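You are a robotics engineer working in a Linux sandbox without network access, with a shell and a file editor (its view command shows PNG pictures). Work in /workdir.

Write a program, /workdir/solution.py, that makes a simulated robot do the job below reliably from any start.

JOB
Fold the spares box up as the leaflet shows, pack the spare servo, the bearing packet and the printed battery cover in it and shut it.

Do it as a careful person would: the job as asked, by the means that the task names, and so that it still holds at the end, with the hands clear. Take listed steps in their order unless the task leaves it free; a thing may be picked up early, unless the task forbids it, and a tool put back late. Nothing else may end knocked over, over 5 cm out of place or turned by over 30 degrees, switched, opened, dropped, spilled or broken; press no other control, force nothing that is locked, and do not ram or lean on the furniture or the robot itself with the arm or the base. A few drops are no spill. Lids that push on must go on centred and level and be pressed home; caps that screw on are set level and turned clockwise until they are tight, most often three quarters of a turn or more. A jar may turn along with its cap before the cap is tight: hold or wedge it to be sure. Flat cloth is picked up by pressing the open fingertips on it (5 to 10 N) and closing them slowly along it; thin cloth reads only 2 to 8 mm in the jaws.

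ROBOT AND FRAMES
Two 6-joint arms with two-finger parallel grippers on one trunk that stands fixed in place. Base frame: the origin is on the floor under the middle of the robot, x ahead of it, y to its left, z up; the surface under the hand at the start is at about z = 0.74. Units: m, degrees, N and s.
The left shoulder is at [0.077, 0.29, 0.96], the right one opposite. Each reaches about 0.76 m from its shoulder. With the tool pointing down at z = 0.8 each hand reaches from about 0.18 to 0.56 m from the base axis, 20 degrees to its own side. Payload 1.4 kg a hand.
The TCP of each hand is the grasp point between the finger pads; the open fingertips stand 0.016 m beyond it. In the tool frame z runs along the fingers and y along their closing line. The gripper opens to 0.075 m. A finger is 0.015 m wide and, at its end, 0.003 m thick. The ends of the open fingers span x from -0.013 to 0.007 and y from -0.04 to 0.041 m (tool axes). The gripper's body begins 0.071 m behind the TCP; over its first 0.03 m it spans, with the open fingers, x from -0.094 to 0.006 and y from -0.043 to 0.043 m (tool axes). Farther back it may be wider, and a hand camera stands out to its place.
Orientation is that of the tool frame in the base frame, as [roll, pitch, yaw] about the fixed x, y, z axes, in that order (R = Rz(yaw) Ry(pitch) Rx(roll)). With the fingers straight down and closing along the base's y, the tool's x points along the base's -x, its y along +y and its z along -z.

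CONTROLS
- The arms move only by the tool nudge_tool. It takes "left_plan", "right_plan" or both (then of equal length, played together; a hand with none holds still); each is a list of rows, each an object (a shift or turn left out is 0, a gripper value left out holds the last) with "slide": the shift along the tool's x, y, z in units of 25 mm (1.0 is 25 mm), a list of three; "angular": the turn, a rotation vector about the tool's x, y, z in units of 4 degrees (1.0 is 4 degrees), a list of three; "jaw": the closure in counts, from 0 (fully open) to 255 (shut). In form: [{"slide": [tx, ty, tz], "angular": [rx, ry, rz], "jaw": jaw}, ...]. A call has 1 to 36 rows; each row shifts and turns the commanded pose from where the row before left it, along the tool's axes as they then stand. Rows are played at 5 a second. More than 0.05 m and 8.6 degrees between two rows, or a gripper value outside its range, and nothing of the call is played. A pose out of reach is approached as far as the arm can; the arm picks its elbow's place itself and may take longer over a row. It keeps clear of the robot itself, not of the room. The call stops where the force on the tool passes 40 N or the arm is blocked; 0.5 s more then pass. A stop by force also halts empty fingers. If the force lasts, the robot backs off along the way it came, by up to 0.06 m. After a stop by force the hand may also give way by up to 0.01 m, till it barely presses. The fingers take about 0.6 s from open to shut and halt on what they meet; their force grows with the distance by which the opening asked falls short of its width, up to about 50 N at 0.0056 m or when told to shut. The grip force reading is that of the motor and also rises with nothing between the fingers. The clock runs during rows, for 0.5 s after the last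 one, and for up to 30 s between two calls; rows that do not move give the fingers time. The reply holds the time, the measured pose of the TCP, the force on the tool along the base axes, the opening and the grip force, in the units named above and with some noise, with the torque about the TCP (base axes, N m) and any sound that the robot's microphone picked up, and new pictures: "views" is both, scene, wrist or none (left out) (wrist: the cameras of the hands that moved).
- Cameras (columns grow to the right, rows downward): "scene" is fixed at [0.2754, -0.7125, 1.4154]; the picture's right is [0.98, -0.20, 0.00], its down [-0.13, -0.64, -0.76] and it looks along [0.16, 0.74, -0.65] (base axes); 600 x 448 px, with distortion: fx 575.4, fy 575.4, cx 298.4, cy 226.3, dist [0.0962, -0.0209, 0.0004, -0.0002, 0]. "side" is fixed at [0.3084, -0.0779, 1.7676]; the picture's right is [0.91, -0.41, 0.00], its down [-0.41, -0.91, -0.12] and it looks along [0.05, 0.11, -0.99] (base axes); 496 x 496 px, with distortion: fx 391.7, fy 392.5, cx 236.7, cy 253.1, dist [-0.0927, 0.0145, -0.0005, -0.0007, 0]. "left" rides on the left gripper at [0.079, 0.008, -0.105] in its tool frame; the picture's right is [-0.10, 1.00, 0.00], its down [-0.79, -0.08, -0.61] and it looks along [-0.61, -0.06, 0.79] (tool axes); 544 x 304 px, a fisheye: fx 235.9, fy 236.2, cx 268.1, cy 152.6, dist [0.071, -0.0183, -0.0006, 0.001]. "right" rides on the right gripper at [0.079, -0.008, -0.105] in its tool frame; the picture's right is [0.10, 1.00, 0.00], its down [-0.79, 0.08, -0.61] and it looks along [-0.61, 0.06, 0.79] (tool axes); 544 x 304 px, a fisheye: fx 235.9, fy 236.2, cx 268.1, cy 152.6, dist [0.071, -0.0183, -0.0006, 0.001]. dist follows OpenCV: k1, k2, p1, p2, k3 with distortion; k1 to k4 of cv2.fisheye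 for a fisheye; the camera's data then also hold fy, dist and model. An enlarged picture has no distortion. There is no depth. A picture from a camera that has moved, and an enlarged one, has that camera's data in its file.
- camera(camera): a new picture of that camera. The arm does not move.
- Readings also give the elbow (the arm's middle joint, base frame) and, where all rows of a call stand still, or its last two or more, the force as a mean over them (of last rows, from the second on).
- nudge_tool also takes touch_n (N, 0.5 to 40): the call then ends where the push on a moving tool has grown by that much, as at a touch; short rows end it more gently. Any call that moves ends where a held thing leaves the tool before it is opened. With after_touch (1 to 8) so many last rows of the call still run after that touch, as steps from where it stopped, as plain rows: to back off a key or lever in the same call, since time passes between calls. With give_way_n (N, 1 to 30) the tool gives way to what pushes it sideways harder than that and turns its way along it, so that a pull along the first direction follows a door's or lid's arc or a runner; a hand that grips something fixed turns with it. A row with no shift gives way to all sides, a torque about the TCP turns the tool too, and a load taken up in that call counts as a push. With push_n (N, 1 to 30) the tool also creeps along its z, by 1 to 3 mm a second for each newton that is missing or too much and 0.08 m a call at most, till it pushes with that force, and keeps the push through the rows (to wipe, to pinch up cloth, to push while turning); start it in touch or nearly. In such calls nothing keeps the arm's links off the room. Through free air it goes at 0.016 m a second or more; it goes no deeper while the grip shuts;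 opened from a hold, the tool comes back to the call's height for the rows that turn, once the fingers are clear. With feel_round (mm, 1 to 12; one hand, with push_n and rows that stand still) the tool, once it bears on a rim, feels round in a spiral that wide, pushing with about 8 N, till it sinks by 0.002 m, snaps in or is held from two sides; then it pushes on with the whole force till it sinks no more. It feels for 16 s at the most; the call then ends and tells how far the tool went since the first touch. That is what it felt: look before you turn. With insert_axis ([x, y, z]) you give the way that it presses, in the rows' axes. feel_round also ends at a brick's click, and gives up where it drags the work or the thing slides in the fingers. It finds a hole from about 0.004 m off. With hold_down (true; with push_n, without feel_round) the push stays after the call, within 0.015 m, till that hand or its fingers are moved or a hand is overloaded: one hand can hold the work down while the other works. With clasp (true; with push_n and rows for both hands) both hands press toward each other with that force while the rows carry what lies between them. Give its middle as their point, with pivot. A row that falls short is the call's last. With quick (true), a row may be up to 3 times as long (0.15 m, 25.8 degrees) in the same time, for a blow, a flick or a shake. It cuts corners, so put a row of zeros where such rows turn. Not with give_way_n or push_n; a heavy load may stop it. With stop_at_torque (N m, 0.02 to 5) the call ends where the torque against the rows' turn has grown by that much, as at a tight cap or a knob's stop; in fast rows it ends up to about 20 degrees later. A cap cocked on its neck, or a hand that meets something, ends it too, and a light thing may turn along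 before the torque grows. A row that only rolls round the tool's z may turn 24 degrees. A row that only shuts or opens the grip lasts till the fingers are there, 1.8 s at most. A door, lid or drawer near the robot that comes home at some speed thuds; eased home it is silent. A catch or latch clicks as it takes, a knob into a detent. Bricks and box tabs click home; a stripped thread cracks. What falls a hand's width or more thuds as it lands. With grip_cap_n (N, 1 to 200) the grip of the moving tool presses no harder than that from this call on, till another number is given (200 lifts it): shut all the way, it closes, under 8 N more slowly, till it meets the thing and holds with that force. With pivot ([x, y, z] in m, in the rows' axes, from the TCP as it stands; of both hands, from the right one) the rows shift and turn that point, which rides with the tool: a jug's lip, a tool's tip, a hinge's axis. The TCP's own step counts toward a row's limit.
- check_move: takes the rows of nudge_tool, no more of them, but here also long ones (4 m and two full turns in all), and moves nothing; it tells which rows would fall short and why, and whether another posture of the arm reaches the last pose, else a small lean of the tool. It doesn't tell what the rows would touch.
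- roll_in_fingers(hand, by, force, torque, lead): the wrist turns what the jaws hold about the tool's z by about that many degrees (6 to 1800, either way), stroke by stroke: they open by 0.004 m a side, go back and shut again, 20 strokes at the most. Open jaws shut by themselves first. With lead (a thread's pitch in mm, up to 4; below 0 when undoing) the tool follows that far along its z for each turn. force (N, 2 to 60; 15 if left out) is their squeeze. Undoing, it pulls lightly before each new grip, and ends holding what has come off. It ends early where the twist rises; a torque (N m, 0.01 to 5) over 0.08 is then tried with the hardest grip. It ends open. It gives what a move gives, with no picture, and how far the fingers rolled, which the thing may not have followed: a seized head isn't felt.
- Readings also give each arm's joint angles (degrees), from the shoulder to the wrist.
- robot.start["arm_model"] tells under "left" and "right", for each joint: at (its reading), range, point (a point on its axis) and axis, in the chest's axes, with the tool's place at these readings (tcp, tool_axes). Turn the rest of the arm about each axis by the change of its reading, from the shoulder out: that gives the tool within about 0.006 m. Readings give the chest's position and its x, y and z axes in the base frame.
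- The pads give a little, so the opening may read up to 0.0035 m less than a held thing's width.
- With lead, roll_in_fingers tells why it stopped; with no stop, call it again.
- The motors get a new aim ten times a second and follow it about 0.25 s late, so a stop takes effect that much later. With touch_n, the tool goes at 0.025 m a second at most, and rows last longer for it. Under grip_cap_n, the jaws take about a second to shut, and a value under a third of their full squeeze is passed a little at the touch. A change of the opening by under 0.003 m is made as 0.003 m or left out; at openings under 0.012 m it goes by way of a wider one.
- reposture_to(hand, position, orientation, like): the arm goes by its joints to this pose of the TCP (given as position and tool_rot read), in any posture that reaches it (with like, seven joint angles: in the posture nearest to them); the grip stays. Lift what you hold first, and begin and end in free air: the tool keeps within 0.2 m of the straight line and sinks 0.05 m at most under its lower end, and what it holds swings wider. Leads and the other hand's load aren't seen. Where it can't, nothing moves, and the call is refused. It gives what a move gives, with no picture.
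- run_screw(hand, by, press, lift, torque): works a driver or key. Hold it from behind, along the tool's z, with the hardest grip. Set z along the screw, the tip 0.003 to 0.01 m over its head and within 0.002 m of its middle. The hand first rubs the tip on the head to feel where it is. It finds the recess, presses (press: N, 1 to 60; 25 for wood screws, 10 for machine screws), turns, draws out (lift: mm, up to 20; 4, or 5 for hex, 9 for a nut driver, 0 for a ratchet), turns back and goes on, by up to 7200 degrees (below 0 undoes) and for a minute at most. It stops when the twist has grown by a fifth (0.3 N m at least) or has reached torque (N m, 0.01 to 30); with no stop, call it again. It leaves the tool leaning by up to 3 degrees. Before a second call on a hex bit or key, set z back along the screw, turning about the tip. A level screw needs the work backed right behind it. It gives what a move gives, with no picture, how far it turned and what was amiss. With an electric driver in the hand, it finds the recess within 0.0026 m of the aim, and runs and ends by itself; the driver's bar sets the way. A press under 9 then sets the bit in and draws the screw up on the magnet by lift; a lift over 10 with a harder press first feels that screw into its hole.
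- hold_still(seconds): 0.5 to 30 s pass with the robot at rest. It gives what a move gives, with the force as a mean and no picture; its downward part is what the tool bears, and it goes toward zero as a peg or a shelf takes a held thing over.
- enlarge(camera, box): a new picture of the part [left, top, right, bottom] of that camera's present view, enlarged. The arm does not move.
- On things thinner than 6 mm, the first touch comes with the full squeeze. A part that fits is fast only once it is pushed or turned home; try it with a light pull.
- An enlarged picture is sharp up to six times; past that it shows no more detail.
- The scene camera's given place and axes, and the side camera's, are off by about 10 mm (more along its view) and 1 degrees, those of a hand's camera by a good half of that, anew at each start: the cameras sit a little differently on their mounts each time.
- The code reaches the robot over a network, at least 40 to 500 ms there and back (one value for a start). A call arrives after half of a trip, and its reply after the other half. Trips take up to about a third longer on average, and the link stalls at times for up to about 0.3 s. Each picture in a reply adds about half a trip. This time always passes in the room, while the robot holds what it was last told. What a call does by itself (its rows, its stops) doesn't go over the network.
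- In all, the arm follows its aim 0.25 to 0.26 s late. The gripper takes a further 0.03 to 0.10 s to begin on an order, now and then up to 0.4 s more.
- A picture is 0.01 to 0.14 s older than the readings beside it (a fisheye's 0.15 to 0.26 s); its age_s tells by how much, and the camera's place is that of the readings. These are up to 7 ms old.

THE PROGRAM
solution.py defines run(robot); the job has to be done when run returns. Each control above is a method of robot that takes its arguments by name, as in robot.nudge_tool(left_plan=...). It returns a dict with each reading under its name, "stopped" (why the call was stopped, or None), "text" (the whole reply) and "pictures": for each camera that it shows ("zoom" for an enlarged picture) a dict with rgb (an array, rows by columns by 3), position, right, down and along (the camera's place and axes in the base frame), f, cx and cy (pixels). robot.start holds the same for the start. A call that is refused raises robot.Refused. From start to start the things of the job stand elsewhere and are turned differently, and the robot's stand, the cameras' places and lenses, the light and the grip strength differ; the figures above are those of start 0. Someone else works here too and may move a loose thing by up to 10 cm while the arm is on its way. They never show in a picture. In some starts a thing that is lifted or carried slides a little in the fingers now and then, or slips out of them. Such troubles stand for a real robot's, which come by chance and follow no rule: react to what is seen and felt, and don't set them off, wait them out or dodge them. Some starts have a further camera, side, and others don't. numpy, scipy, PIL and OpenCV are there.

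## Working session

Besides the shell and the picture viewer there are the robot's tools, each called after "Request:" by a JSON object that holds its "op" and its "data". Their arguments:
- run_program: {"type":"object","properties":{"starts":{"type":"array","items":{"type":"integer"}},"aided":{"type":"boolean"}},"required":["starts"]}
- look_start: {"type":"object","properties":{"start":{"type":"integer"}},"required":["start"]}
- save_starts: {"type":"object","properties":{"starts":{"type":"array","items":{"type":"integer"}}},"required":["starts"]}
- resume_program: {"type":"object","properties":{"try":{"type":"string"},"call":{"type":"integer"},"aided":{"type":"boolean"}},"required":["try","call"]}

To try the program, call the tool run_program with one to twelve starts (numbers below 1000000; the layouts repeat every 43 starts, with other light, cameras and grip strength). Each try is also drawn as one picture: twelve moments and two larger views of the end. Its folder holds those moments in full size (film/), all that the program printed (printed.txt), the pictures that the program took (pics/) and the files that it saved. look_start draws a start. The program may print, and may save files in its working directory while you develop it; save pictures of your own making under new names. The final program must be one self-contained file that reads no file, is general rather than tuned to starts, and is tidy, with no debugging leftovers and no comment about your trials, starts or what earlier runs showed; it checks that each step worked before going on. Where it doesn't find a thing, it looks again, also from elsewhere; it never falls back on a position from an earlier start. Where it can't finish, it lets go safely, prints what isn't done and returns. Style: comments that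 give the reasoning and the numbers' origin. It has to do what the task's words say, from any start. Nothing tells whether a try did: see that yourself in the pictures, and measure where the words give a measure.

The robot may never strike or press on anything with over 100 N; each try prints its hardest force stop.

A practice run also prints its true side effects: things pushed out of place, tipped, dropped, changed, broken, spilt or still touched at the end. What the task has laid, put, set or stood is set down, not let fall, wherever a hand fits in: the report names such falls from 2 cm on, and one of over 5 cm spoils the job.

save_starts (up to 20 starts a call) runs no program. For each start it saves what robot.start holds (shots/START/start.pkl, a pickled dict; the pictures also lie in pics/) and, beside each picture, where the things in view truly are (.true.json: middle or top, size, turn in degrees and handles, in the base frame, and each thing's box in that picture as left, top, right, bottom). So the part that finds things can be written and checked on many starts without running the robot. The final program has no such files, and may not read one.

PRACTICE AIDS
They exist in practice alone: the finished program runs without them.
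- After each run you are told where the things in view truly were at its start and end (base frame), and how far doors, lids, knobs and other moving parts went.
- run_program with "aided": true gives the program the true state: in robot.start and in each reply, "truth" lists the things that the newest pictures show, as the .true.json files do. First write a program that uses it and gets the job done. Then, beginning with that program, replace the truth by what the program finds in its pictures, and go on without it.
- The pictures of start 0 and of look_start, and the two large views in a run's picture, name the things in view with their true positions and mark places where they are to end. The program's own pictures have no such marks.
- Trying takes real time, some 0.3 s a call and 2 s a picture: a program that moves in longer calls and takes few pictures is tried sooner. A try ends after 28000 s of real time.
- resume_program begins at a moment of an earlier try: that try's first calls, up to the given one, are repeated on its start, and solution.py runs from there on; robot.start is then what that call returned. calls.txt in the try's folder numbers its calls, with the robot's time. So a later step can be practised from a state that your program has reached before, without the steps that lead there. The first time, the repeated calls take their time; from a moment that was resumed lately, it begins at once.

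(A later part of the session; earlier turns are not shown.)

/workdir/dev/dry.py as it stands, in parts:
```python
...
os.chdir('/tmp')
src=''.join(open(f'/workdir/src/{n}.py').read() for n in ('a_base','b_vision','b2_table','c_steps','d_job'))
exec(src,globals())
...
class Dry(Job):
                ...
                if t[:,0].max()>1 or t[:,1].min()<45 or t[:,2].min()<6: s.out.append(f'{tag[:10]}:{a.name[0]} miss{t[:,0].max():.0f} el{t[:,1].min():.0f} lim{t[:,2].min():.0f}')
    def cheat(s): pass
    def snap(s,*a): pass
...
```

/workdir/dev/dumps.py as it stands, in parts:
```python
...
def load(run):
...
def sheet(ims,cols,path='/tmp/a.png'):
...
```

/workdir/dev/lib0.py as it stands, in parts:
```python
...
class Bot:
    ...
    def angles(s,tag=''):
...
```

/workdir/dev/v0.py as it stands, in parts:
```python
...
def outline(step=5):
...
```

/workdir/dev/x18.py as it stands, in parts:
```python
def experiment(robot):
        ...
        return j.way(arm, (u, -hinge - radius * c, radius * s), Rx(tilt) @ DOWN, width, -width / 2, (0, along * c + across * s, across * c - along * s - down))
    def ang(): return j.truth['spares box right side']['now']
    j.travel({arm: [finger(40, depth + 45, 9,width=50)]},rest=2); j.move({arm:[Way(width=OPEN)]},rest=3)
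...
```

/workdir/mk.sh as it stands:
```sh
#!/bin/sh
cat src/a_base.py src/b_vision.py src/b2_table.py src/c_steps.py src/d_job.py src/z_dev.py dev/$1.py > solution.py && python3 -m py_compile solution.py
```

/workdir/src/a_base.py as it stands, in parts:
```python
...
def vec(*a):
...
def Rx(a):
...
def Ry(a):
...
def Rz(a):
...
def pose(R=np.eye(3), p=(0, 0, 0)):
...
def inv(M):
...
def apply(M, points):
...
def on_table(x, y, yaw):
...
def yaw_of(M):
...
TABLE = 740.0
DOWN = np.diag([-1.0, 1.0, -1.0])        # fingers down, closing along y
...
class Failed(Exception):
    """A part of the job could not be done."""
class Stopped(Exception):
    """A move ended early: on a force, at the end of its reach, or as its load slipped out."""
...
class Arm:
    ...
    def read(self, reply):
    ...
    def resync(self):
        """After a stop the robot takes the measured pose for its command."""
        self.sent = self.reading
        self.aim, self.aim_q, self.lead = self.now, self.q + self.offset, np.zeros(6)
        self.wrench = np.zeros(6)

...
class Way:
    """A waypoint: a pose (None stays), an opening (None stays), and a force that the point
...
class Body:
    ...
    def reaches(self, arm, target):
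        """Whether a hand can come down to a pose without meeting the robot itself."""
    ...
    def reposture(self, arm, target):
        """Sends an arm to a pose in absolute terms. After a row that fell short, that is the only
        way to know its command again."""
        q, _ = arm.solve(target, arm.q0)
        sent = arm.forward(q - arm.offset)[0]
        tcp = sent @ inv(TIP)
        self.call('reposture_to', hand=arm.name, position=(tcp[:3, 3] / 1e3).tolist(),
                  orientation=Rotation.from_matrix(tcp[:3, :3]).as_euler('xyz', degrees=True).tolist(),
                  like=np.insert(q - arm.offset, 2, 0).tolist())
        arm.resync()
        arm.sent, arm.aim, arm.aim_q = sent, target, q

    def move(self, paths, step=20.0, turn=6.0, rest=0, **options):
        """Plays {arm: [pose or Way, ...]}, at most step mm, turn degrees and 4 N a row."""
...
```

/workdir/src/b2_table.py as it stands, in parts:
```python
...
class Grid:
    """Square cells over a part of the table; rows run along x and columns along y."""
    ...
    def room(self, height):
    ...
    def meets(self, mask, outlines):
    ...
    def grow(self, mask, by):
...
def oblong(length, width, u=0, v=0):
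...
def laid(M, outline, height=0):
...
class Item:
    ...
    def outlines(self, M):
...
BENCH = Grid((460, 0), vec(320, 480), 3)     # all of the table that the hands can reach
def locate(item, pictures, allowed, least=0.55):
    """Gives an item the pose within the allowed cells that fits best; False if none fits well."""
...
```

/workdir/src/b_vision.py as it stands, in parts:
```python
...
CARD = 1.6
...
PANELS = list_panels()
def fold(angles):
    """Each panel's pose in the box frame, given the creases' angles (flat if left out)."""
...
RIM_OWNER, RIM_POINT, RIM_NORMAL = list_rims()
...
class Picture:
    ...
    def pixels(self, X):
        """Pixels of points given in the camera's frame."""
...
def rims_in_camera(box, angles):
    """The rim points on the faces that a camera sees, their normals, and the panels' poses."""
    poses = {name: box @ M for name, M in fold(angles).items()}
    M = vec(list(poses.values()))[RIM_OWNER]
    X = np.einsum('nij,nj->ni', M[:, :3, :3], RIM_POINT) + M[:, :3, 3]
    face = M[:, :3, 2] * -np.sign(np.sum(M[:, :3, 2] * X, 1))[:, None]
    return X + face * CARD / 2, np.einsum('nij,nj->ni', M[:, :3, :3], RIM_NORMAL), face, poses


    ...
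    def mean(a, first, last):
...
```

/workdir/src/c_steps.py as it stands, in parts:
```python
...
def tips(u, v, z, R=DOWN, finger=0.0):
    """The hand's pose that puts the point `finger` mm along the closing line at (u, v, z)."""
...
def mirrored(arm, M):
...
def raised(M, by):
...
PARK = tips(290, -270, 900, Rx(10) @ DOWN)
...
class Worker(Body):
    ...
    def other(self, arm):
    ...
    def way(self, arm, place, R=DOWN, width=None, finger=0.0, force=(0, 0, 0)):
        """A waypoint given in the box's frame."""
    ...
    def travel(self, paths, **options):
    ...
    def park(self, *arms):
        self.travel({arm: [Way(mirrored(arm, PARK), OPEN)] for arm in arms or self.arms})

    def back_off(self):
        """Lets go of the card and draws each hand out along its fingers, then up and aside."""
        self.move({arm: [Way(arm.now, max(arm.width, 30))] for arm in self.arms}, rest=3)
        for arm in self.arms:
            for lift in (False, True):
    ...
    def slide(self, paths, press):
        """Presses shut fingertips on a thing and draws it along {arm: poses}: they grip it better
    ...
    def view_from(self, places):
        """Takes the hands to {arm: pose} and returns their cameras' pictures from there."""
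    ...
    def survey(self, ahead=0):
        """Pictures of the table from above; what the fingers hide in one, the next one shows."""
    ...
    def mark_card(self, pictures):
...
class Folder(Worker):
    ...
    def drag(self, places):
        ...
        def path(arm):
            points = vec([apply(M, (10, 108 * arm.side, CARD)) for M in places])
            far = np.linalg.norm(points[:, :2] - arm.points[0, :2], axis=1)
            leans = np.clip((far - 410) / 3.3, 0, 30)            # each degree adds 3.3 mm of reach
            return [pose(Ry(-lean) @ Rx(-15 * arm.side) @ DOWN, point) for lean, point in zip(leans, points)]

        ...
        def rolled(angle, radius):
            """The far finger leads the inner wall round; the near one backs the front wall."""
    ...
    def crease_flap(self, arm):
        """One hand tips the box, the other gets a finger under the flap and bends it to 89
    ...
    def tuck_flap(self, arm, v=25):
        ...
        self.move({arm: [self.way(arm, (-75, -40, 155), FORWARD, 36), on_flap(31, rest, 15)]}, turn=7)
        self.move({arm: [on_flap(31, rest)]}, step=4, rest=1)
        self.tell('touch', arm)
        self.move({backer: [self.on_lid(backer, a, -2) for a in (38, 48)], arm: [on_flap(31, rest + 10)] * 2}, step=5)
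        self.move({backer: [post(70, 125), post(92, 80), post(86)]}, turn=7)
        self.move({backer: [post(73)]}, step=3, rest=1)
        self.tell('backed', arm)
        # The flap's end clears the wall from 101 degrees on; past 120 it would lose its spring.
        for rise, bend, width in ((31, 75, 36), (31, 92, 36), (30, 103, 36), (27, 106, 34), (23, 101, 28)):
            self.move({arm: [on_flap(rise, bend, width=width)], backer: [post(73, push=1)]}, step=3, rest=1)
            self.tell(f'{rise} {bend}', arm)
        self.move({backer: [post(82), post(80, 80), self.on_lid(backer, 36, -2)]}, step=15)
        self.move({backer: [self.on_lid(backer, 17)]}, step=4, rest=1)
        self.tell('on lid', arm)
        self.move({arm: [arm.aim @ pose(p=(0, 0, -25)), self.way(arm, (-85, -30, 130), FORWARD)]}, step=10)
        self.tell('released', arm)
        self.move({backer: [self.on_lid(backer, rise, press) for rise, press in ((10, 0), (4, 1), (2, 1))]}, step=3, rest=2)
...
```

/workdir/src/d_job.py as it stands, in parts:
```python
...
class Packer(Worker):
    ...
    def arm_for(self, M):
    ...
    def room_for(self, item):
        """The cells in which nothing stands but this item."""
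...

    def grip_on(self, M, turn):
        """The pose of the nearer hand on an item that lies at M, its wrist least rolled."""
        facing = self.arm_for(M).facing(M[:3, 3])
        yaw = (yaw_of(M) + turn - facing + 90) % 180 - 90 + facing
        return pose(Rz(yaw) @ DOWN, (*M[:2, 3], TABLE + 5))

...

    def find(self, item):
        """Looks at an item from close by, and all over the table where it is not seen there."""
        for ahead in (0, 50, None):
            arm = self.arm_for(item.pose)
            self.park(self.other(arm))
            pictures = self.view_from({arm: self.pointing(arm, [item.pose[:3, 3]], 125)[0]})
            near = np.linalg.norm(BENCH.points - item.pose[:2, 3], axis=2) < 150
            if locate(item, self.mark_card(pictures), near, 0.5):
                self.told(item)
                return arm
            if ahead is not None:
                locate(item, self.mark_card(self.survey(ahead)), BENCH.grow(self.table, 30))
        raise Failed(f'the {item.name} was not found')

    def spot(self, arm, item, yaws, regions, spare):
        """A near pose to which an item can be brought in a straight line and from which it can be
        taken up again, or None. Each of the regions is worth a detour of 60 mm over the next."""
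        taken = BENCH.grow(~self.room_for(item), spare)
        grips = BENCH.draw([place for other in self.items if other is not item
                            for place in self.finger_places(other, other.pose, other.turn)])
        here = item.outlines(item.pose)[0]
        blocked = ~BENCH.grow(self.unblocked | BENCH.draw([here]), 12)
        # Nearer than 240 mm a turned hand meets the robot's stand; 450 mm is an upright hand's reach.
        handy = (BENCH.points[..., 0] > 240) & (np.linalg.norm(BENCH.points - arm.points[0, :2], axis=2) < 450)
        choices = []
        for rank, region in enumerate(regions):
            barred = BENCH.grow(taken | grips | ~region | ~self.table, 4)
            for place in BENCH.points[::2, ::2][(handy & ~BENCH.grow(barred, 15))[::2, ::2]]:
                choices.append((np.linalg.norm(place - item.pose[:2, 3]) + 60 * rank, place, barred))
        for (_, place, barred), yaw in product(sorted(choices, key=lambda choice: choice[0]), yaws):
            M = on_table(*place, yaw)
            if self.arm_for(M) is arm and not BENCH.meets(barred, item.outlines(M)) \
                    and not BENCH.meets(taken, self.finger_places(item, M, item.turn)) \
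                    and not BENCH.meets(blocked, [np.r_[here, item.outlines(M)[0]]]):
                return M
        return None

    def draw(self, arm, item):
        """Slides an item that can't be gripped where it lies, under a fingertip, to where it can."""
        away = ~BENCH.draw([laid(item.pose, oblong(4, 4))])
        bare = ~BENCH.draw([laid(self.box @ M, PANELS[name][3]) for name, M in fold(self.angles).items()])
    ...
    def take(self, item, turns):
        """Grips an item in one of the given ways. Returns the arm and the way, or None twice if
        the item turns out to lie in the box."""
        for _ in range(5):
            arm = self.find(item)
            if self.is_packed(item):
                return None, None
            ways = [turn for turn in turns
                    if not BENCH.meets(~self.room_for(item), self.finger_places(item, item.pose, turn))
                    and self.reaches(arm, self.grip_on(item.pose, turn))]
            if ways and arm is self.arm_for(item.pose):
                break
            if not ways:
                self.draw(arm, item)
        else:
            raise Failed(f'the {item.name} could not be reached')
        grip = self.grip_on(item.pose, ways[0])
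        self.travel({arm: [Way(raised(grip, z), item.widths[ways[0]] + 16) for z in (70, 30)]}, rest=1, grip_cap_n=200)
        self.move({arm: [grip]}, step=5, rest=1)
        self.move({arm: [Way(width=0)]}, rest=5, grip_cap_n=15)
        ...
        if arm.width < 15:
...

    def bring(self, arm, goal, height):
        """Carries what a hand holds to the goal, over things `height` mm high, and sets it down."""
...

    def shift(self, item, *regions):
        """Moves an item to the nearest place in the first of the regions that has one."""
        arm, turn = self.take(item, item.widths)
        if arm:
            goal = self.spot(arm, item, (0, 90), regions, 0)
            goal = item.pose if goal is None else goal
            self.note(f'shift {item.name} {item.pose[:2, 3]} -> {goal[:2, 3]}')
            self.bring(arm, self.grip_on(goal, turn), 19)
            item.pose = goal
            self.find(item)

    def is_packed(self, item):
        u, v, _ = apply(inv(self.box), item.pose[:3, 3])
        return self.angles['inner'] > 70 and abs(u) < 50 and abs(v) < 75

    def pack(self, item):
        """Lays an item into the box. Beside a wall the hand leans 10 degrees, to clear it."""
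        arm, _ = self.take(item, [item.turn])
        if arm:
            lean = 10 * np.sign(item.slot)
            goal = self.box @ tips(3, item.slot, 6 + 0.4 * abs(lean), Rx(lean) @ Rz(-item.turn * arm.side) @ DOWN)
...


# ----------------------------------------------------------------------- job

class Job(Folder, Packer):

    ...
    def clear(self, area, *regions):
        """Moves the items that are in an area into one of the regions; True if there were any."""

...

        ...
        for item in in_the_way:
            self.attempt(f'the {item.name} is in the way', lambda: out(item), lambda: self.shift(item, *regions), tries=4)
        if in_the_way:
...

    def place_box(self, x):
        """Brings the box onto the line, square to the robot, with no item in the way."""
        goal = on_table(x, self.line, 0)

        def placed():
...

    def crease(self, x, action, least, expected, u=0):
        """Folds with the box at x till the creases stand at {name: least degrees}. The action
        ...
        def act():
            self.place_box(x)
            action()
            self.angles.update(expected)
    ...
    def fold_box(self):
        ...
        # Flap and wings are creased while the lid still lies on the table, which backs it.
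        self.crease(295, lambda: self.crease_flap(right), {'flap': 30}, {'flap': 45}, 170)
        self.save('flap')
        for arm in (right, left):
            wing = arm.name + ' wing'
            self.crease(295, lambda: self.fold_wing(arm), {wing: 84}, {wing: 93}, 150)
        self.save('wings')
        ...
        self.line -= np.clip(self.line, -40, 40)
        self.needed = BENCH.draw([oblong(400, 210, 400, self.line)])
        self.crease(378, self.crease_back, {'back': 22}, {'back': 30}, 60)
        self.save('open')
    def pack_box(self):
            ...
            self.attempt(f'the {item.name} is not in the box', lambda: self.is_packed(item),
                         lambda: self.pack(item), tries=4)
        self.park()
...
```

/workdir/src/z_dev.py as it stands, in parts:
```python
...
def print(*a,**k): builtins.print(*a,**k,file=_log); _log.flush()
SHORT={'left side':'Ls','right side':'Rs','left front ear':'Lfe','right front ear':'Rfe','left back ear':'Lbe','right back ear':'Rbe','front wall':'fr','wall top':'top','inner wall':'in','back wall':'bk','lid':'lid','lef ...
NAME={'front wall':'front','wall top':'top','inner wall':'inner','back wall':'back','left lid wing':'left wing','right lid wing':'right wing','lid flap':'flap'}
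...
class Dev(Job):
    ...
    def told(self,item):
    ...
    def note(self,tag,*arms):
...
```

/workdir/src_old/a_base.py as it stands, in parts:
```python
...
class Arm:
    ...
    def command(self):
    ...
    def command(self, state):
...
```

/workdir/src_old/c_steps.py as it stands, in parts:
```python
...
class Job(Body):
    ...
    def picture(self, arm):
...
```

View /tmp/a.png

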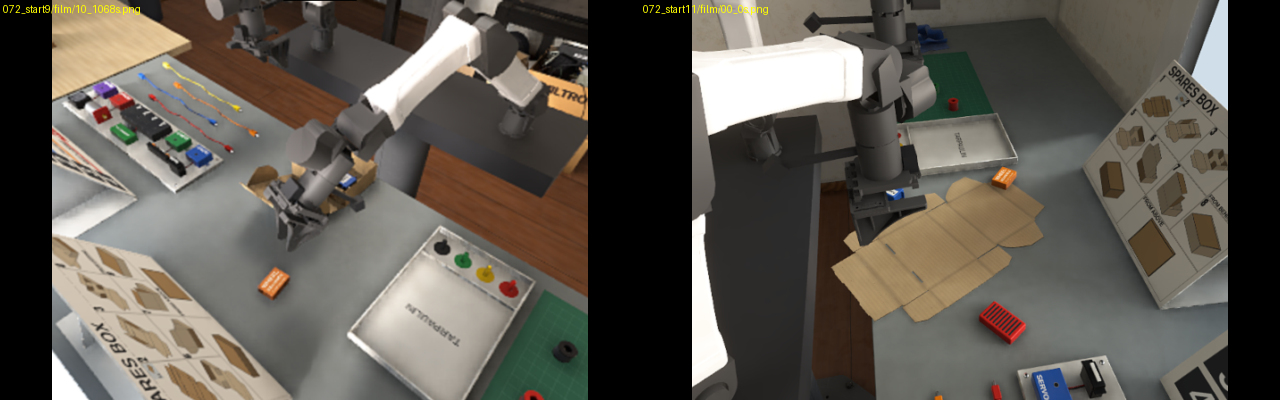

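```bash
cd /workdir; cp -r src /tmp/src_072
python3 - <<'E'
import re
def sub(f,a,b):
    s=open(f).read(); assert s.count(a)==1,(f,a,s.count(a)); open(f,'w').write(s.replace(a,b))
A,C,D='src/a_base.py','src/c_steps.py','src/d_job.py'
sub(A,'''        """After a stop the robot takes the measured pose for its command."""
        self.sent = self.reading
''','''        """After a stop the robot takes the measured pose for its command. The arm then settles
        by some millimetres, so the command is only roughly known till the next reposture."""
        self.sent, self.adrift = self.reading, True
''')
sub(A,'''        """Sends an arm to a pose in absolute terms. After a row that fell short, that is the only
        way to know its command again."""''','''        """Sends an arm to a pose in absolute terms, which makes its command known again."""''')
sub(A,"arm.sent, arm.aim, arm.aim_q = sent, target, q","arm.sent, arm.aim, arm.aim_q, arm.adrift = sent, target, q, False")
sub(C,'''for arm in arms or self.arms})

''','''for arm in arms or self.arms})
        for arm in arms or self.arms:
            if arm.adrift:
                self.reposture(arm, mirrored(arm, PARK))

''')
sub(C,'''            points = vec([apply(M, (10, 108 * arm.side, CARD)) for M in places])
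''','''            # Nearer than x = 275 the arm would meet the robot's trunk.
            u = np.clip(275 - min(apply(M, (0, 108 * arm.side, 0))[0] for M in places), 10, 48)
            points = vec([apply(M, (u, 108 * arm.side, CARD)) for M in places])
''')
sub(C,"((31, 75, 36), (31, 92, 36), (30, 103, 36), (27, 106, 34), (23, 101, 28))","((32, 75, 36), (33, 92, 36), (32, 103, 36), (28, 106, 34), (23, 101, 28))")
s=open(D).read()
a=s.index('    def grip_on'); b=s.index('    def find(')
s=s[:a]+'''    def grip_on(self, M, turn, lean=0):
        """The pose of the nearer hand on an item that lies at M, its wrist least rolled."""
        facing = self.arm_for(M).facing(M[:3, 3])
        yaw = (yaw_of(M) + turn - facing + 90) % 180 - 90 + facing
        return pose(Rz(yaw) @ Ry(-lean) @ DOWN, (*M[:2, 3], TABLE + 5 + lean / 10))

    def finger_places(self, item, M, turn):
        """What the fingers, 16 mm wider than the item, take up at the height of its top."""
        return [laid(self.grip_on(M, turn), oblong(28, 7, -7, s * (item.widths[turn] / 2 + 11))) for s in (1, -1)]

    def can_grip(self, arm, item, turn, lean=0):
        return not BENCH.meets(~self.room_for(item), self.finger_places(item, item.pose, turn)) \\
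            and self.reaches(arm, self.grip_on(item.pose, turn, lean))

    def pointing(self, arm, points, back=0):
        """Poses, as upright as the arm allows, whose fingers point at the points from `back` mm.
        A steep hand near the table is rolled, or its camera would touch down first."""
        for tilt in (0, 15, -15, 28, -28, 38, 48, 56):
            R = Rz(arm.facing(points[0])) @ Ry(-tilt) @ Rz(90 * arm.side * (tilt > 30 and not back)) @ DOWN
            poses = [pose(R, point - R[:, 2] * back) for point in points]
            if all(self.reaches(arm, M) for M in poses):
                return poses
        raise Stopped('out of reach')

'''+s[b:]
a=s.index('    def find('); b=s.index('    def bring(')
s=s[:a]+'''    def find(self, item):
        """Looks at an item from close by, and all over the table where it is not seen there.
        Returns the arm that is to handle it."""
        for ahead in (0, 50, -30, None):
            arm = self.arm_for(item.pose)
            self.park(self.other(arm))
            pictures = self.view_from({arm: self.pointing(arm, [item.pose[:3, 3]], 125)[0]})
            near = np.linalg.norm(BENCH.points - item.pose[:2, 3], axis=2) < 150
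            if not locate(item, self.mark_card(pictures), near, 0.5):
                if ahead is not None:
                    locate(item, self.mark_card(self.survey(ahead)), BENCH.grow(self.table, 30))
            elif arm is self.arm_for(item.pose) or self.is_packed(item):
                self.told(item)
                return arm
        raise Failed(f'the {item.name} was not found')

    def card_cells(self):
        """The cells over which some part of the box stands."""
        return BENCH.draw([laid(self.box @ M, PANELS[name][3]) for name, M in fold(self.angles).items()])

    def spot(self, arm, item, yaws, regions, nearest=240, farthest=450, slid=False):
        """A near pose to which an item can be carried or slid in a straight line and from which it
        can be taken up again, or None. Each region is worth a detour of 60 mm over the next.

        Nearer than x = 240 a turned hand meets the stand; 450 mm is an upright hand's reach."""
        taken = BENCH.grow(~self.room_for(item), 6 * slid)
        grips = BENCH.draw([place for other in self.items if other is not item
                            for place in self.finger_places(other, other.pose, other.turn)])
        here = item.outlines(item.pose)[0]
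        blocked = ~BENCH.grow(self.unblocked | BENCH.draw([here]), 12)
        if slid:                         # it would push the card or another item along
            blocked |= BENCH.grow(self.card_cells() | ~self.room_for(item), 4) & ~BENCH.grow(BENCH.draw([here]), 8)
        handy = (BENCH.points[..., 0] > nearest) & (np.linalg.norm(BENCH.points - arm.points[0, :2], axis=2) < farthest) \\
            & (np.linalg.norm(BENCH.points - item.pose[:2, 3], axis=2) > 25 * slid)
        choices = []
        for rank, region in enumerate(regions):
            barred = BENCH.grow(taken | grips | ~region | ~self.table, 4)
            for place in BENCH.points[::2, ::2][(handy & ~BENCH.grow(barred, 15))[::2, ::2]]:
                choices.append((np.linalg.norm(place - item.pose[:2, 3]) + 60 * rank, place, barred))
        for (_, place, barred), yaw in product(sorted(choices, key=lambda choice: choice[0]), yaws):
            M = on_table(*place, yaw)
            if self.arm_for(M) is arm and not BENCH.meets(barred, item.outlines(M)) \\
                    and not BENCH.meets(taken, self.finger_places(item, M, item.turn)) \\
                    and not BENCH.meets(blocked, [np.r_[here, item.outlines(M)[0]]]):
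                return M
        return None

    def draw(self, arm, item, regions):
        """Slides an item that can't be gripped where it lies, under a fingertip, to where it can."""
        for farthest in (450, 510, 640):
            goal = self.spot(arm, item, [yaw_of(item.pose)], [*regions, self.table], farthest=farthest, slid=True)
            if goal is not None:
                self.note(f'draw {item.name} {item.pose[:2, 3]} -> {goal[:2, 3]}')
                ends = [apply(M, (0, 0, item.size[2])) for M in (item.pose, goal)]
                self.slide({arm: self.pointing(arm, np.linspace(*ends, 5))}, 7)
                item.pose = goal
                return

    def take(self, arm, item, turn, lean=0):
        grip = self.grip_on(item.pose, turn, lean)
        self.travel({arm: [Way(raised(grip, z), item.widths[turn] + 16) for z in (70, 30)]}, rest=1, grip_cap_n=200)
        self.move({arm: [grip]}, step=5, rest=1)
        self.move({arm: [Way(width=0)]}, rest=5, grip_cap_n=15)
        self.note('grip', arm)
        if arm.width < 15:
            raise Stopped('the grip has missed')

'''+s[b:]
a=s.index('    def shift('); b=s.index('    def is_packed(')
s=s[:a]+'''    def shift(self, item, *regions):
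        """Moves an item to the nearest place in the regions. A leaning hand reaches farther."""
        arm = self.find(item)
        if self.is_packed(item):
            return
        for lean, turn in product((0, 12, 24, 34), item.widths):
            if self.can_grip(arm, item, turn, lean):
                goal = self.spot(arm, item, (0, 90), regions, 240 + 3 * lean)
                if goal is None:
                    return
                self.note(f'shift {item.name} {item.pose[:2, 3]} -> {goal[:2, 3]} lean {lean}')
                self.take(arm, item, turn, lean)
                self.bring(arm, self.grip_on(goal, turn, lean), 19)
                item.pose = goal
                break
        else:
            self.draw(arm, item, regions)
        self.find(item)

'''+s[b:]
a=s.index('        arm, _ = self.take(item, [item.turn])'); b=s.index('\n\n# ----------------------------------------------------------------------- job')
s=s[:a]+'''        arm = self.find(item)
        if self.is_packed(item):
            return
        if not self.can_grip(arm, item, item.turn):
            return self.shift(item, ~self.needed)
        self.take(arm, item, item.turn)
        lean = 10 * np.sign(item.slot)
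        self.bring(arm, self.box @ tips(3, item.slot, 6 + 0.4 * abs(lean), Rx(lean) @ Rz(-item.turn * arm.side) @ DOWN), 64)
        item.pose = self.box @ pose(p=(3, item.slot, 0))
        self.find(item)
'''+s[b:]
open(D,'w').write(s)
sub(D,"lambda: self.shift(item, *regions), tries=4)","lambda: self.shift(item, *regions), tries=5)")
sub(D,'''    def place_box(self, x):
        """Brings the box onto the line, square to the robot, with no item in the way."""
        goal = on_table(x, self.line, 0)
''','''    def place_box(self, x, yaw=0):
        """Brings the box onto the line, turned by yaw, with no item in the way."""
        goal = on_table(x, self.line, yaw)
''')
sub(D,"def crease(self, x, action, least, expected, u=0):","def crease(self, x, action, least, expected, u=0, yaw=0):")
sub(D,"            self.place_box(x)\n","            self.place_box(x, yaw)\n")
sub(D,'''        self.crease(295, lambda: self.crease_flap(right), {'flap': 30}, {'flap': 45}, 170)
''','''        # The lid points to the middle between the shoulders, so that both hands reach its wings.
        yaw = -self.line / 9
        swept = [oblong(380, 215, 100), oblong(130, 300, 175), oblong(150, 205, 260, -102)]
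        self.needed = BENCH.draw([laid(on_table(295, self.line, yaw), outline) for outline in swept])
        self.clear(self.needed, ~self.needed)
        self.crease(295, lambda: self.crease_flap(right), {'flap': 30}, {'flap': 45}, 170, yaw)
''')
sub(D,"{wing: 93}, 150)","{wing: 93}, 150, yaw)")
sub(D,'''        self.needed = BENCH.draw([oblong(400, 210, 400, self.line)])
''','''        self.needed = BENCH.draw([oblong(450, 210, 425, self.line)]) | BENCH.grow(self.card_cells(), 20)
        # Far items are fetched now, before the lid stands in the arm's way.
        far = np.min([np.linalg.norm(BENCH.points - arm.points[0, :2], axis=2) for arm in self.arms], 0) > 560
        self.clear(self.needed | far, ~self.needed & ~far)
''')
sub(D,"lambda: self.pack(item), tries=4)","lambda: self.pack(item), tries=6)")
E
cat /tmp/t4.py
```

```text
import sys; sys.path.insert(0,'/workdir/dev')
from dry import *
for line in (-80,-40,15):
    j=Dry(); j.line=line; j.box=on_table(335,line,0); j.items=[]; j.table=None; j.needed=np.zeros(BENCH.shape,bool); j.park()
    j.fold_box(); j.shut_box(); print(line,' | '.join(j.out))
```

```bash
cd /workdir/dev; sed -i 's/    def cheat(s): pass/    def measure(s,*a): pass\n    def reposture(s,a,M): a.adrift=False/' dry.py; grep -n "measure\|def look" dry.py; python3 /tmp/t4.py 2>&1 | tail -5 | cut -c1-900
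```

```text
24:    def measure(s,*a): pass
32:    def measure(s,*a): pass
-80 [sides] | [ears] | [tipped] | [front] | [flap] | [wings] | tipped:r miss0 el61 lim3 | view:r miss0 el61 lim3 | [open] | [shut]
-40 [sides] | [ears] | [tipped] | [front] | [flap] | [wings] | tipped:r miss3 el56 lim2 | view:r miss3 el56 lim2 | [open] | [shut]
15 [sides] | [ears] | [tipped] | [front] | [flap] | [wings] | tipped:r miss3 el56 lim2 | view:r miss3 el56 lim2 | [open] | [shut]
```

```bash
cd /workdir/dev; cat > /tmp/v1.py <<'E'
import sys; sys.path.insert(0,'/workdir/dev')
from dumps import *
P,arms=load('072_start6')
for i,p in enumerate(P):
    if i>=24: print(i,p.s['call'],p.arm.name[0],p.s['tag'][:12],p.pose[:3,3].round(),end=' ; ')
E
python3 /tmp/v1.py
```

```text
24 23 r cal 0.94 [ 295. -219.  994.] ; 25 36 r set down [ 293. -228.  997.] ; 26 38 l set down [ 264.  144. 1040.] ; 27 38 r set down [ 254.  -88. 1051.] ; 28 44 l slid [ 242.  114. 1040.] ; 29 44 r slid [ 232. -117. 1052.] ; 30 64 l folded [ 234.  113. 1040.] ; 31 64 r folded [ 227. -118. 1050.] ; 32 84 l folded [ 235.  111. 1038.] ; 33 84 r folded [ 228. -119. 1051.] ; 34 102 l pinched [ 234.  101. 1038.] ; 35 102 r pinched [ 228. -132. 1052.] ; 36 110 l wall [ 239.  112. 1038.] ; 37 110 r wall [ 233. -118. 1052.] ; 38 128 l pinched [ 242.  116. 1041.] ; 39 128 r pinched [ 233. -115. 1051.] ; 40 136 l wall [ 277.  113. 1040.] ; 41 136 r wall [ 271. -119. 1049.] ; 42 157 l ear [ 280.  112. 1039.] ; 43 157 r ear [ 273. -119. 1051.] ; 44 178 l ear [ 279.  112. 1040.] ; 45 178 r ear [ 271. -119. 1052.] ; 46 187 l tipped [ 237.  110. 1041.] ; 47 187 r tipped [ 230. -122. 1052.] ; 48 210 l seated [ 258.  110. 1038.] ; 49 210 r seated [ 250. -119. 1050.] ; 50 218 l wall [ 201.  114. 1039.] ; 51 218 r wall [ 194. -116. 1051.]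 ; 52 241 l flap most [ 305.  112. 1040.] ; 53 241 r flap most [ 296. -119. 1047.] ; 54 256 l folded [ 301.  111. 1040.] ; 55 256 r folded [ 294. -118. 1048.] ; 56 271 l folded [ 303.  111. 1038.] ; 57 271 r folded [ 293. -120. 1048.] ; 58 279 l wall [ 284.  113. 1039.] ; 59 279 r wall [ 275. -117. 1052.] ; 60 288 l tipped [ 299.  115. 1038.] ; 61 288 r tipped [ 293. -116. 1050.] ; 62 292 r LOOK [ 304. -225.  996.] ; 63 305 r set down [ 319. -110.  995.] ; 64 308 l set down [247. 263. 982.] ; 65 321 l set down [322. 107. 983.] ; 66 325 l set down [362. 250. 954.] ; 67 339 l set down [283. 105. 956.] ; 68 342 l set down [340. 134. 954.] ; 69 344 l set down [ 291.  115. 1038.] ; 70 344 r set down [ 283. -116. 1048.] ; 71 371 l pressed r-66 [ 282.  116. 1038.] ; 72 371 r pressed r-66 [ 277. -114. 1051.] ; 73 374 l LOOK [ 289.  120. 1040.] ; 74 374 r LOOK [ 279. -112. 1049.] ; 
```

```bash
cd /workdir/dev; sed -i '/def measure(s,\*a): pass/{x;s/^/x/;/^xx$/{x;d};x}' dry.py; cat >> dumps.py <<'E'
def true_box(p):
    T=p.s['truth']; t=T['spares box']; yaw=t['yaw']+90
    return p.s['X']@on_table(t['centre'][0]*1e3,t['centre'][1]*1e3,yaw)
def looks(run):
    P,arms=load(run)
    return [(a,b) for a,b in zip(P[24:],P[25:]) if a.s['call']==b.s['call'] and a.arm is not b.arm and abs(a.pose[1,3]-b.pose[1,3])<260 and a.pose[2,3]>1020 and abs(a.pose[1,3]-b.pose[1,3])>200]
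def overlay(p,box,ang,col=(0,255,255),im=None):
    im=p.rgb.copy() if im is None else im
    for n,M in fold(ang).items():
        o=vec([(*q,CARD/2) for q in PANELS[n][3]]); o=np.concatenate([np.linspace(a,b,8) for a,b in zip(o,np.roll(o,-1,0))])
        for u,v in p.pixels(apply(inv(p.pose)@box@M,o)): cv2.circle(im,(int(u*8),int(v*8)),4,col,-1,cv2.LINE_AA,3)
    return im
E
cat > /tmp/v1.py <<'E'
import sys; sys.path.insert(0,'/workdir/dev')
from dumps import *
L=looks('072_start6'); print(len(L))
sheet([p.rgb[:260,100:460] for i in (3,6,9,10,11,14,16,18) for p in L[i]],4)
E
python3 /tmp/v1.py
```

```text
21
```

View /tmp/a.png

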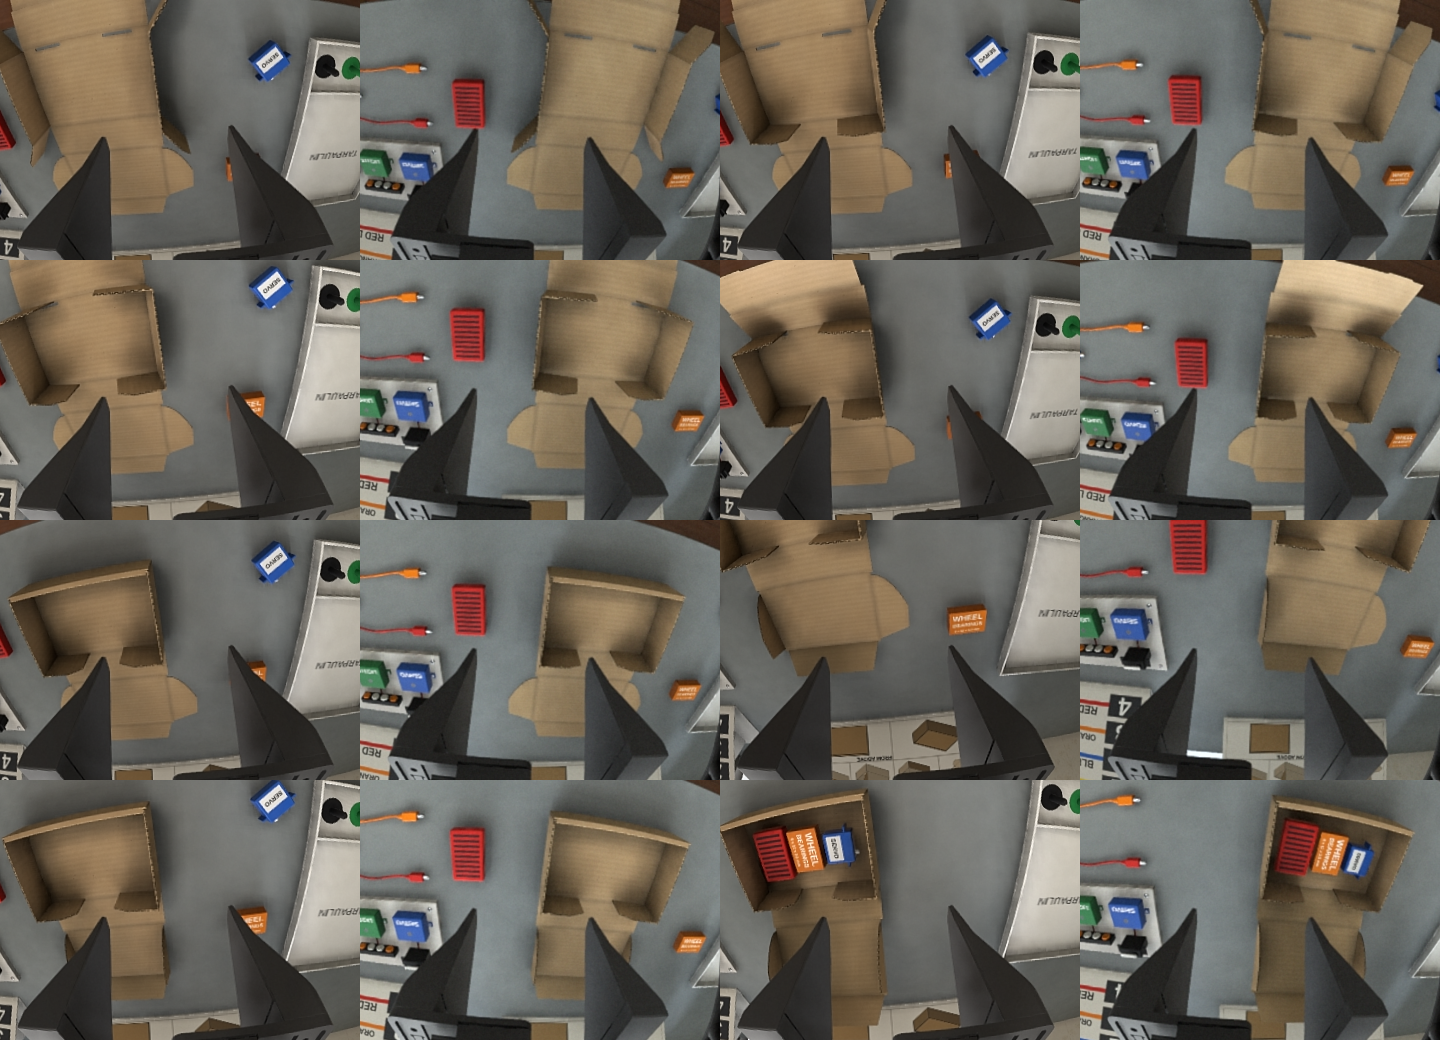

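```bash
cd /workdir; cat > src/b3_fit.py <<'E'


# ------------------------------------------------------- the box's state, seen

CORNERS_OF = [vec([(*p, CARD / 2) for p in panel[3]]) for panel in PANELS.values()]


class TopView:
    """A picture redrawn on the table's plane, where the box's edges are straight lines."""

    def __init__(self, picture, grid):
        self.grid, self.eye = grid, picture.pose[:3, 3]
        pixels = picture.pixels(apply(inv(picture.pose), grid.room(0)))
        warmth, green, bright, _ = np.moveaxis(picture.at(pixels), 2, 0)
        shown = cv2.erode(picture.at(pixels, 1 - picture.hand), np.ones((5, 5))) > 0.99
        # Strong colours (the items, the floor) and black tell nothing of what lies behind them.
        plain = shown & (bright > 25) & (np.abs(green) < 0.07) & (np.abs(warmth - 0.08) < 0.24)
        lit = warmth[plain & (bright > 60)]
        middle = np.median(lit[lit < np.percentile(lit, 20) + 0.06]) + 0.075 if len(lit) else 0
        self.card = (np.clip((warmth - middle) / 0.04, -1, 1) * plain).astype(np.float32)
        # Squared, a gradient no longer tells light from dark, only the way an edge runs.
        gx, gy = np.gradient(cv2.GaussianBlur(np.log(bright + 10), (0, 0), 0.6), grid.cell)
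        edge = (gx + 1j * gy) ** 2 / (gx ** 2 + gy ** 2 + EPS ** 2) * shown
        self.edge = cv2.GaussianBlur(edge.real, (0, 0), SIG) + 1j * cv2.GaussianBlur(edge.imag, (0, 0), SIG)

    def cells(self, points):
        """Where points appear, as (row, column)."""
        d = points - self.eye
        flat = self.eye[:2] + d[:, :2] * ((TABLE - self.eye[2]) / np.minimum(d[:, 2], -20))[:, None]
        return (flat - self.grid.origin) / self.grid.cell

    def draw(self, outlines):
        """The number, counted from 1, of the panel that is seen in each cell; far ones go first."""
        labels = np.zeros(self.grid.shape, np.uint8)
        middles = vec([outline.mean(0) for outline in outlines])
        for k in np.argsort(2 * middles[:, 2] - np.linalg.norm(middles - self.eye, axis=1)):
            polygon = (self.cells(outlines[k])[:, ::-1] * 16).astype(np.int32)
            cv2.fillConvexPoly(labels, polygon, int(k + 1), shift=4)
        return labels

    def agreement(self, outlines, rims, ends):
        """The card-coloured area less the grey area within the outlines, in mm2, plus WEIGHT mm2 for
        each mm of their visible rims that runs along an edge in the picture."""
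        labels = self.draw(outlines)
        area = cv2.mean(self.card, labels)[0] * cv2.countNonZero(labels) * self.grid.cell ** 2
        at = self.cells(rims)
        along = (self.cells(ends) - at) @ (1, 1j) * self.grid.cell
        i, j = np.clip(at.round().astype(int), 1, np.subtract(self.grid.shape, 2)).T
        seen = np.any([labels[i + a, j + b] == RIM_OWNER + 1 for a, b in ((0, 0), (1, 0), (-1, 0), (0, 1), (0, -1))], 0)
        # Rims that appear in one line share its edge.
        _, line, count = np.unique((i // 3 * 1000 + j // 3) * seen, return_inverse=True, return_counts=True)
        fit = -(self.edge[i, j] * along.conj() ** 2).real / (np.abs(along) + 1e-6)
        return area + WEIGHT * np.sum(fit * seen / count[line])

    def misfit(self, outlines):
        """The share of the cells within 15 mm of the box's outline that have the wrong colour."""
        inner = self.draw(outlines) > 0
        band = self.grid.grow(inner, 15) & self.grid.grow(~inner, 15)
        votes = (self.card * np.where(inner, 1, -1))[band]
        return (np.sum(np.maximum(-votes, 0)) + 100) / (np.sum(np.abs(votes)) + 100)


EPS, SIG, WEIGHT = 0.04, 1.0, 8.0


def fit_box(pictures, box, angles, doubted):
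    """Fits the box's pose and its creases' angles to pictures. The doubted creases are tried
    over their whole range. Returns the pose, the angles and the misfit (0 to 1)."""
    grid = Grid(apply(box, (50, 0, 0))[:2], vec(330, 260), 1.5)
    views = [TopView(picture, grid) for picture in pictures]

    def placed(state):
        # The two creases of the front wall's rolled edge bend alike.
        poses = on_table(state['x'], state['y'], state['yaw']) @ vec(list(fold({**state, 'top': state['inner']}).values()))
        return poses, [apply(M, corners) for M, corners in zip(poses, CORNERS_OF)]

    def score(state):
        poses, outlines = placed(state)
        M = poses[RIM_OWNER]
        rims, along = (np.einsum('nij,nj->ni', M[:, :3, :3], a) for a in (RIM_POINT, RIM_ALONG))
        rims += M[:, :3, 3]
        # Where the pictures tell nothing, an angle stays as expected.
        return sum(view.agreement(outlines, rims, rims + along) for view in views) \
            - 2 * sum(abs(state[name] - angles[name]) for name in angles)

    def settle(state, names, steps):
        top = score(state)
        for step in steps:
            moved = True
            while moved:
                moved = False
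                for name, sign in product(names, (1, -1)):
                    trial = {**state, name: state[name] + sign * step * UNITS.get(name, 1.5)}
                    value = score(trial)
                    if value > top:
                        state, top, moved = trial, value, True
        return state

    def scan(state, names):
        choices = [np.arange(-48 if 'ear' in name else 0, 125 if len(names) == 1 else 96, 4 if len(names) == 1 else 9)
                   for name in names]
        return max([state, *({**state, **dict(zip(names, values))} for values in product(*choices))], key=score)

    place = ['x', 'y', 'yaw']
    pairs = [pair for pair in (('front', 'inner'), ('back', 'lid')) if set(pair) <= set(doubted)]
    groups = pairs + [(name,) for name in doubted if name != 'top' and not any(name in pair for pair in pairs)]
    free = place + [name for group in groups for name in group]
    free += [name for name in ('left side', 'right side') if angles[name] > 45 and name not in free]
    state = settle({'x': box[0, 3], 'y': box[1, 3], 'yaw': yaw_of(box), **angles}, place, (32, 12, 4, 2))
    for _ in range(2):
        for group in groups:
            state = scan(state, group)
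        state = settle(state, free, (4, 1.5, 0.6))
    state['top'] = state['inner']
    return (on_table(state['x'], state['y'], state['yaw']), {name: state[name] for name in angles},
            np.mean([view.misfit(placed(state)[1]) for view in views]))


UNITS = {'x': 1, 'y': 1, 'yaw': 0.4}
RIM_ALONG = np.cross(RIM_NORMAL, (0, 0, 5))
E
sed -i "s/'b2_table','c_steps'/'b2_table','b3_fit','c_steps'/" dev/dry.py; cat mk.sh; sed -i 's/b2_table,/b2_table,b3_fit,/; s/src\/b2_table.py/src\/b2_table.py src\/b3_fit.py/' mk.sh; cat mk.sh; nproc
cat > /tmp/v2.py <<'E'
import sys,time; sys.path.insert(0,'/workdir/dev')
from dumps import *
ims=[]
for run,i in (('072_start6',9),('072_start2',10),('072_start4',4),('072_start9',12),('072_start5',3),('072_start13',18),('072_start19',17),('069_start7',16),('069_start1',6),('072_start11',0)):
    L=looks(run); p=L[i][i%2]; b=true_box(p); g=Grid(apply(b,(50,0,0))[:2],vec(300,230),1.5); v=TopView(p,g)
    e=np.clip(np.abs(v.edge)*300,0,255); c=v.card
    ims.append(np.dstack([np.clip(c,0,1)*150+e*.4,np.clip(c,0,1)*110+e*.55,np.clip(-c,0,1)*130+e*.4]))
sheet(ims,5)
E
python3 /tmp/v2.py
```

```text
#!/bin/sh
cat src/a_base.py src/b_vision.py src/b2_table.py src/c_steps.py src/d_job.py src/z_dev.py dev/$1.py > solution.py && python3 -m py_compile solution.py
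#!/bin/sh
cat src/a_base.py src/b_vision.py src/b2_table.py src/b3_fit.py src/c_steps.py src/d_job.py src/z_dev.py dev/$1.py > solution.py && python3 -m py_compile solution.py
2
```

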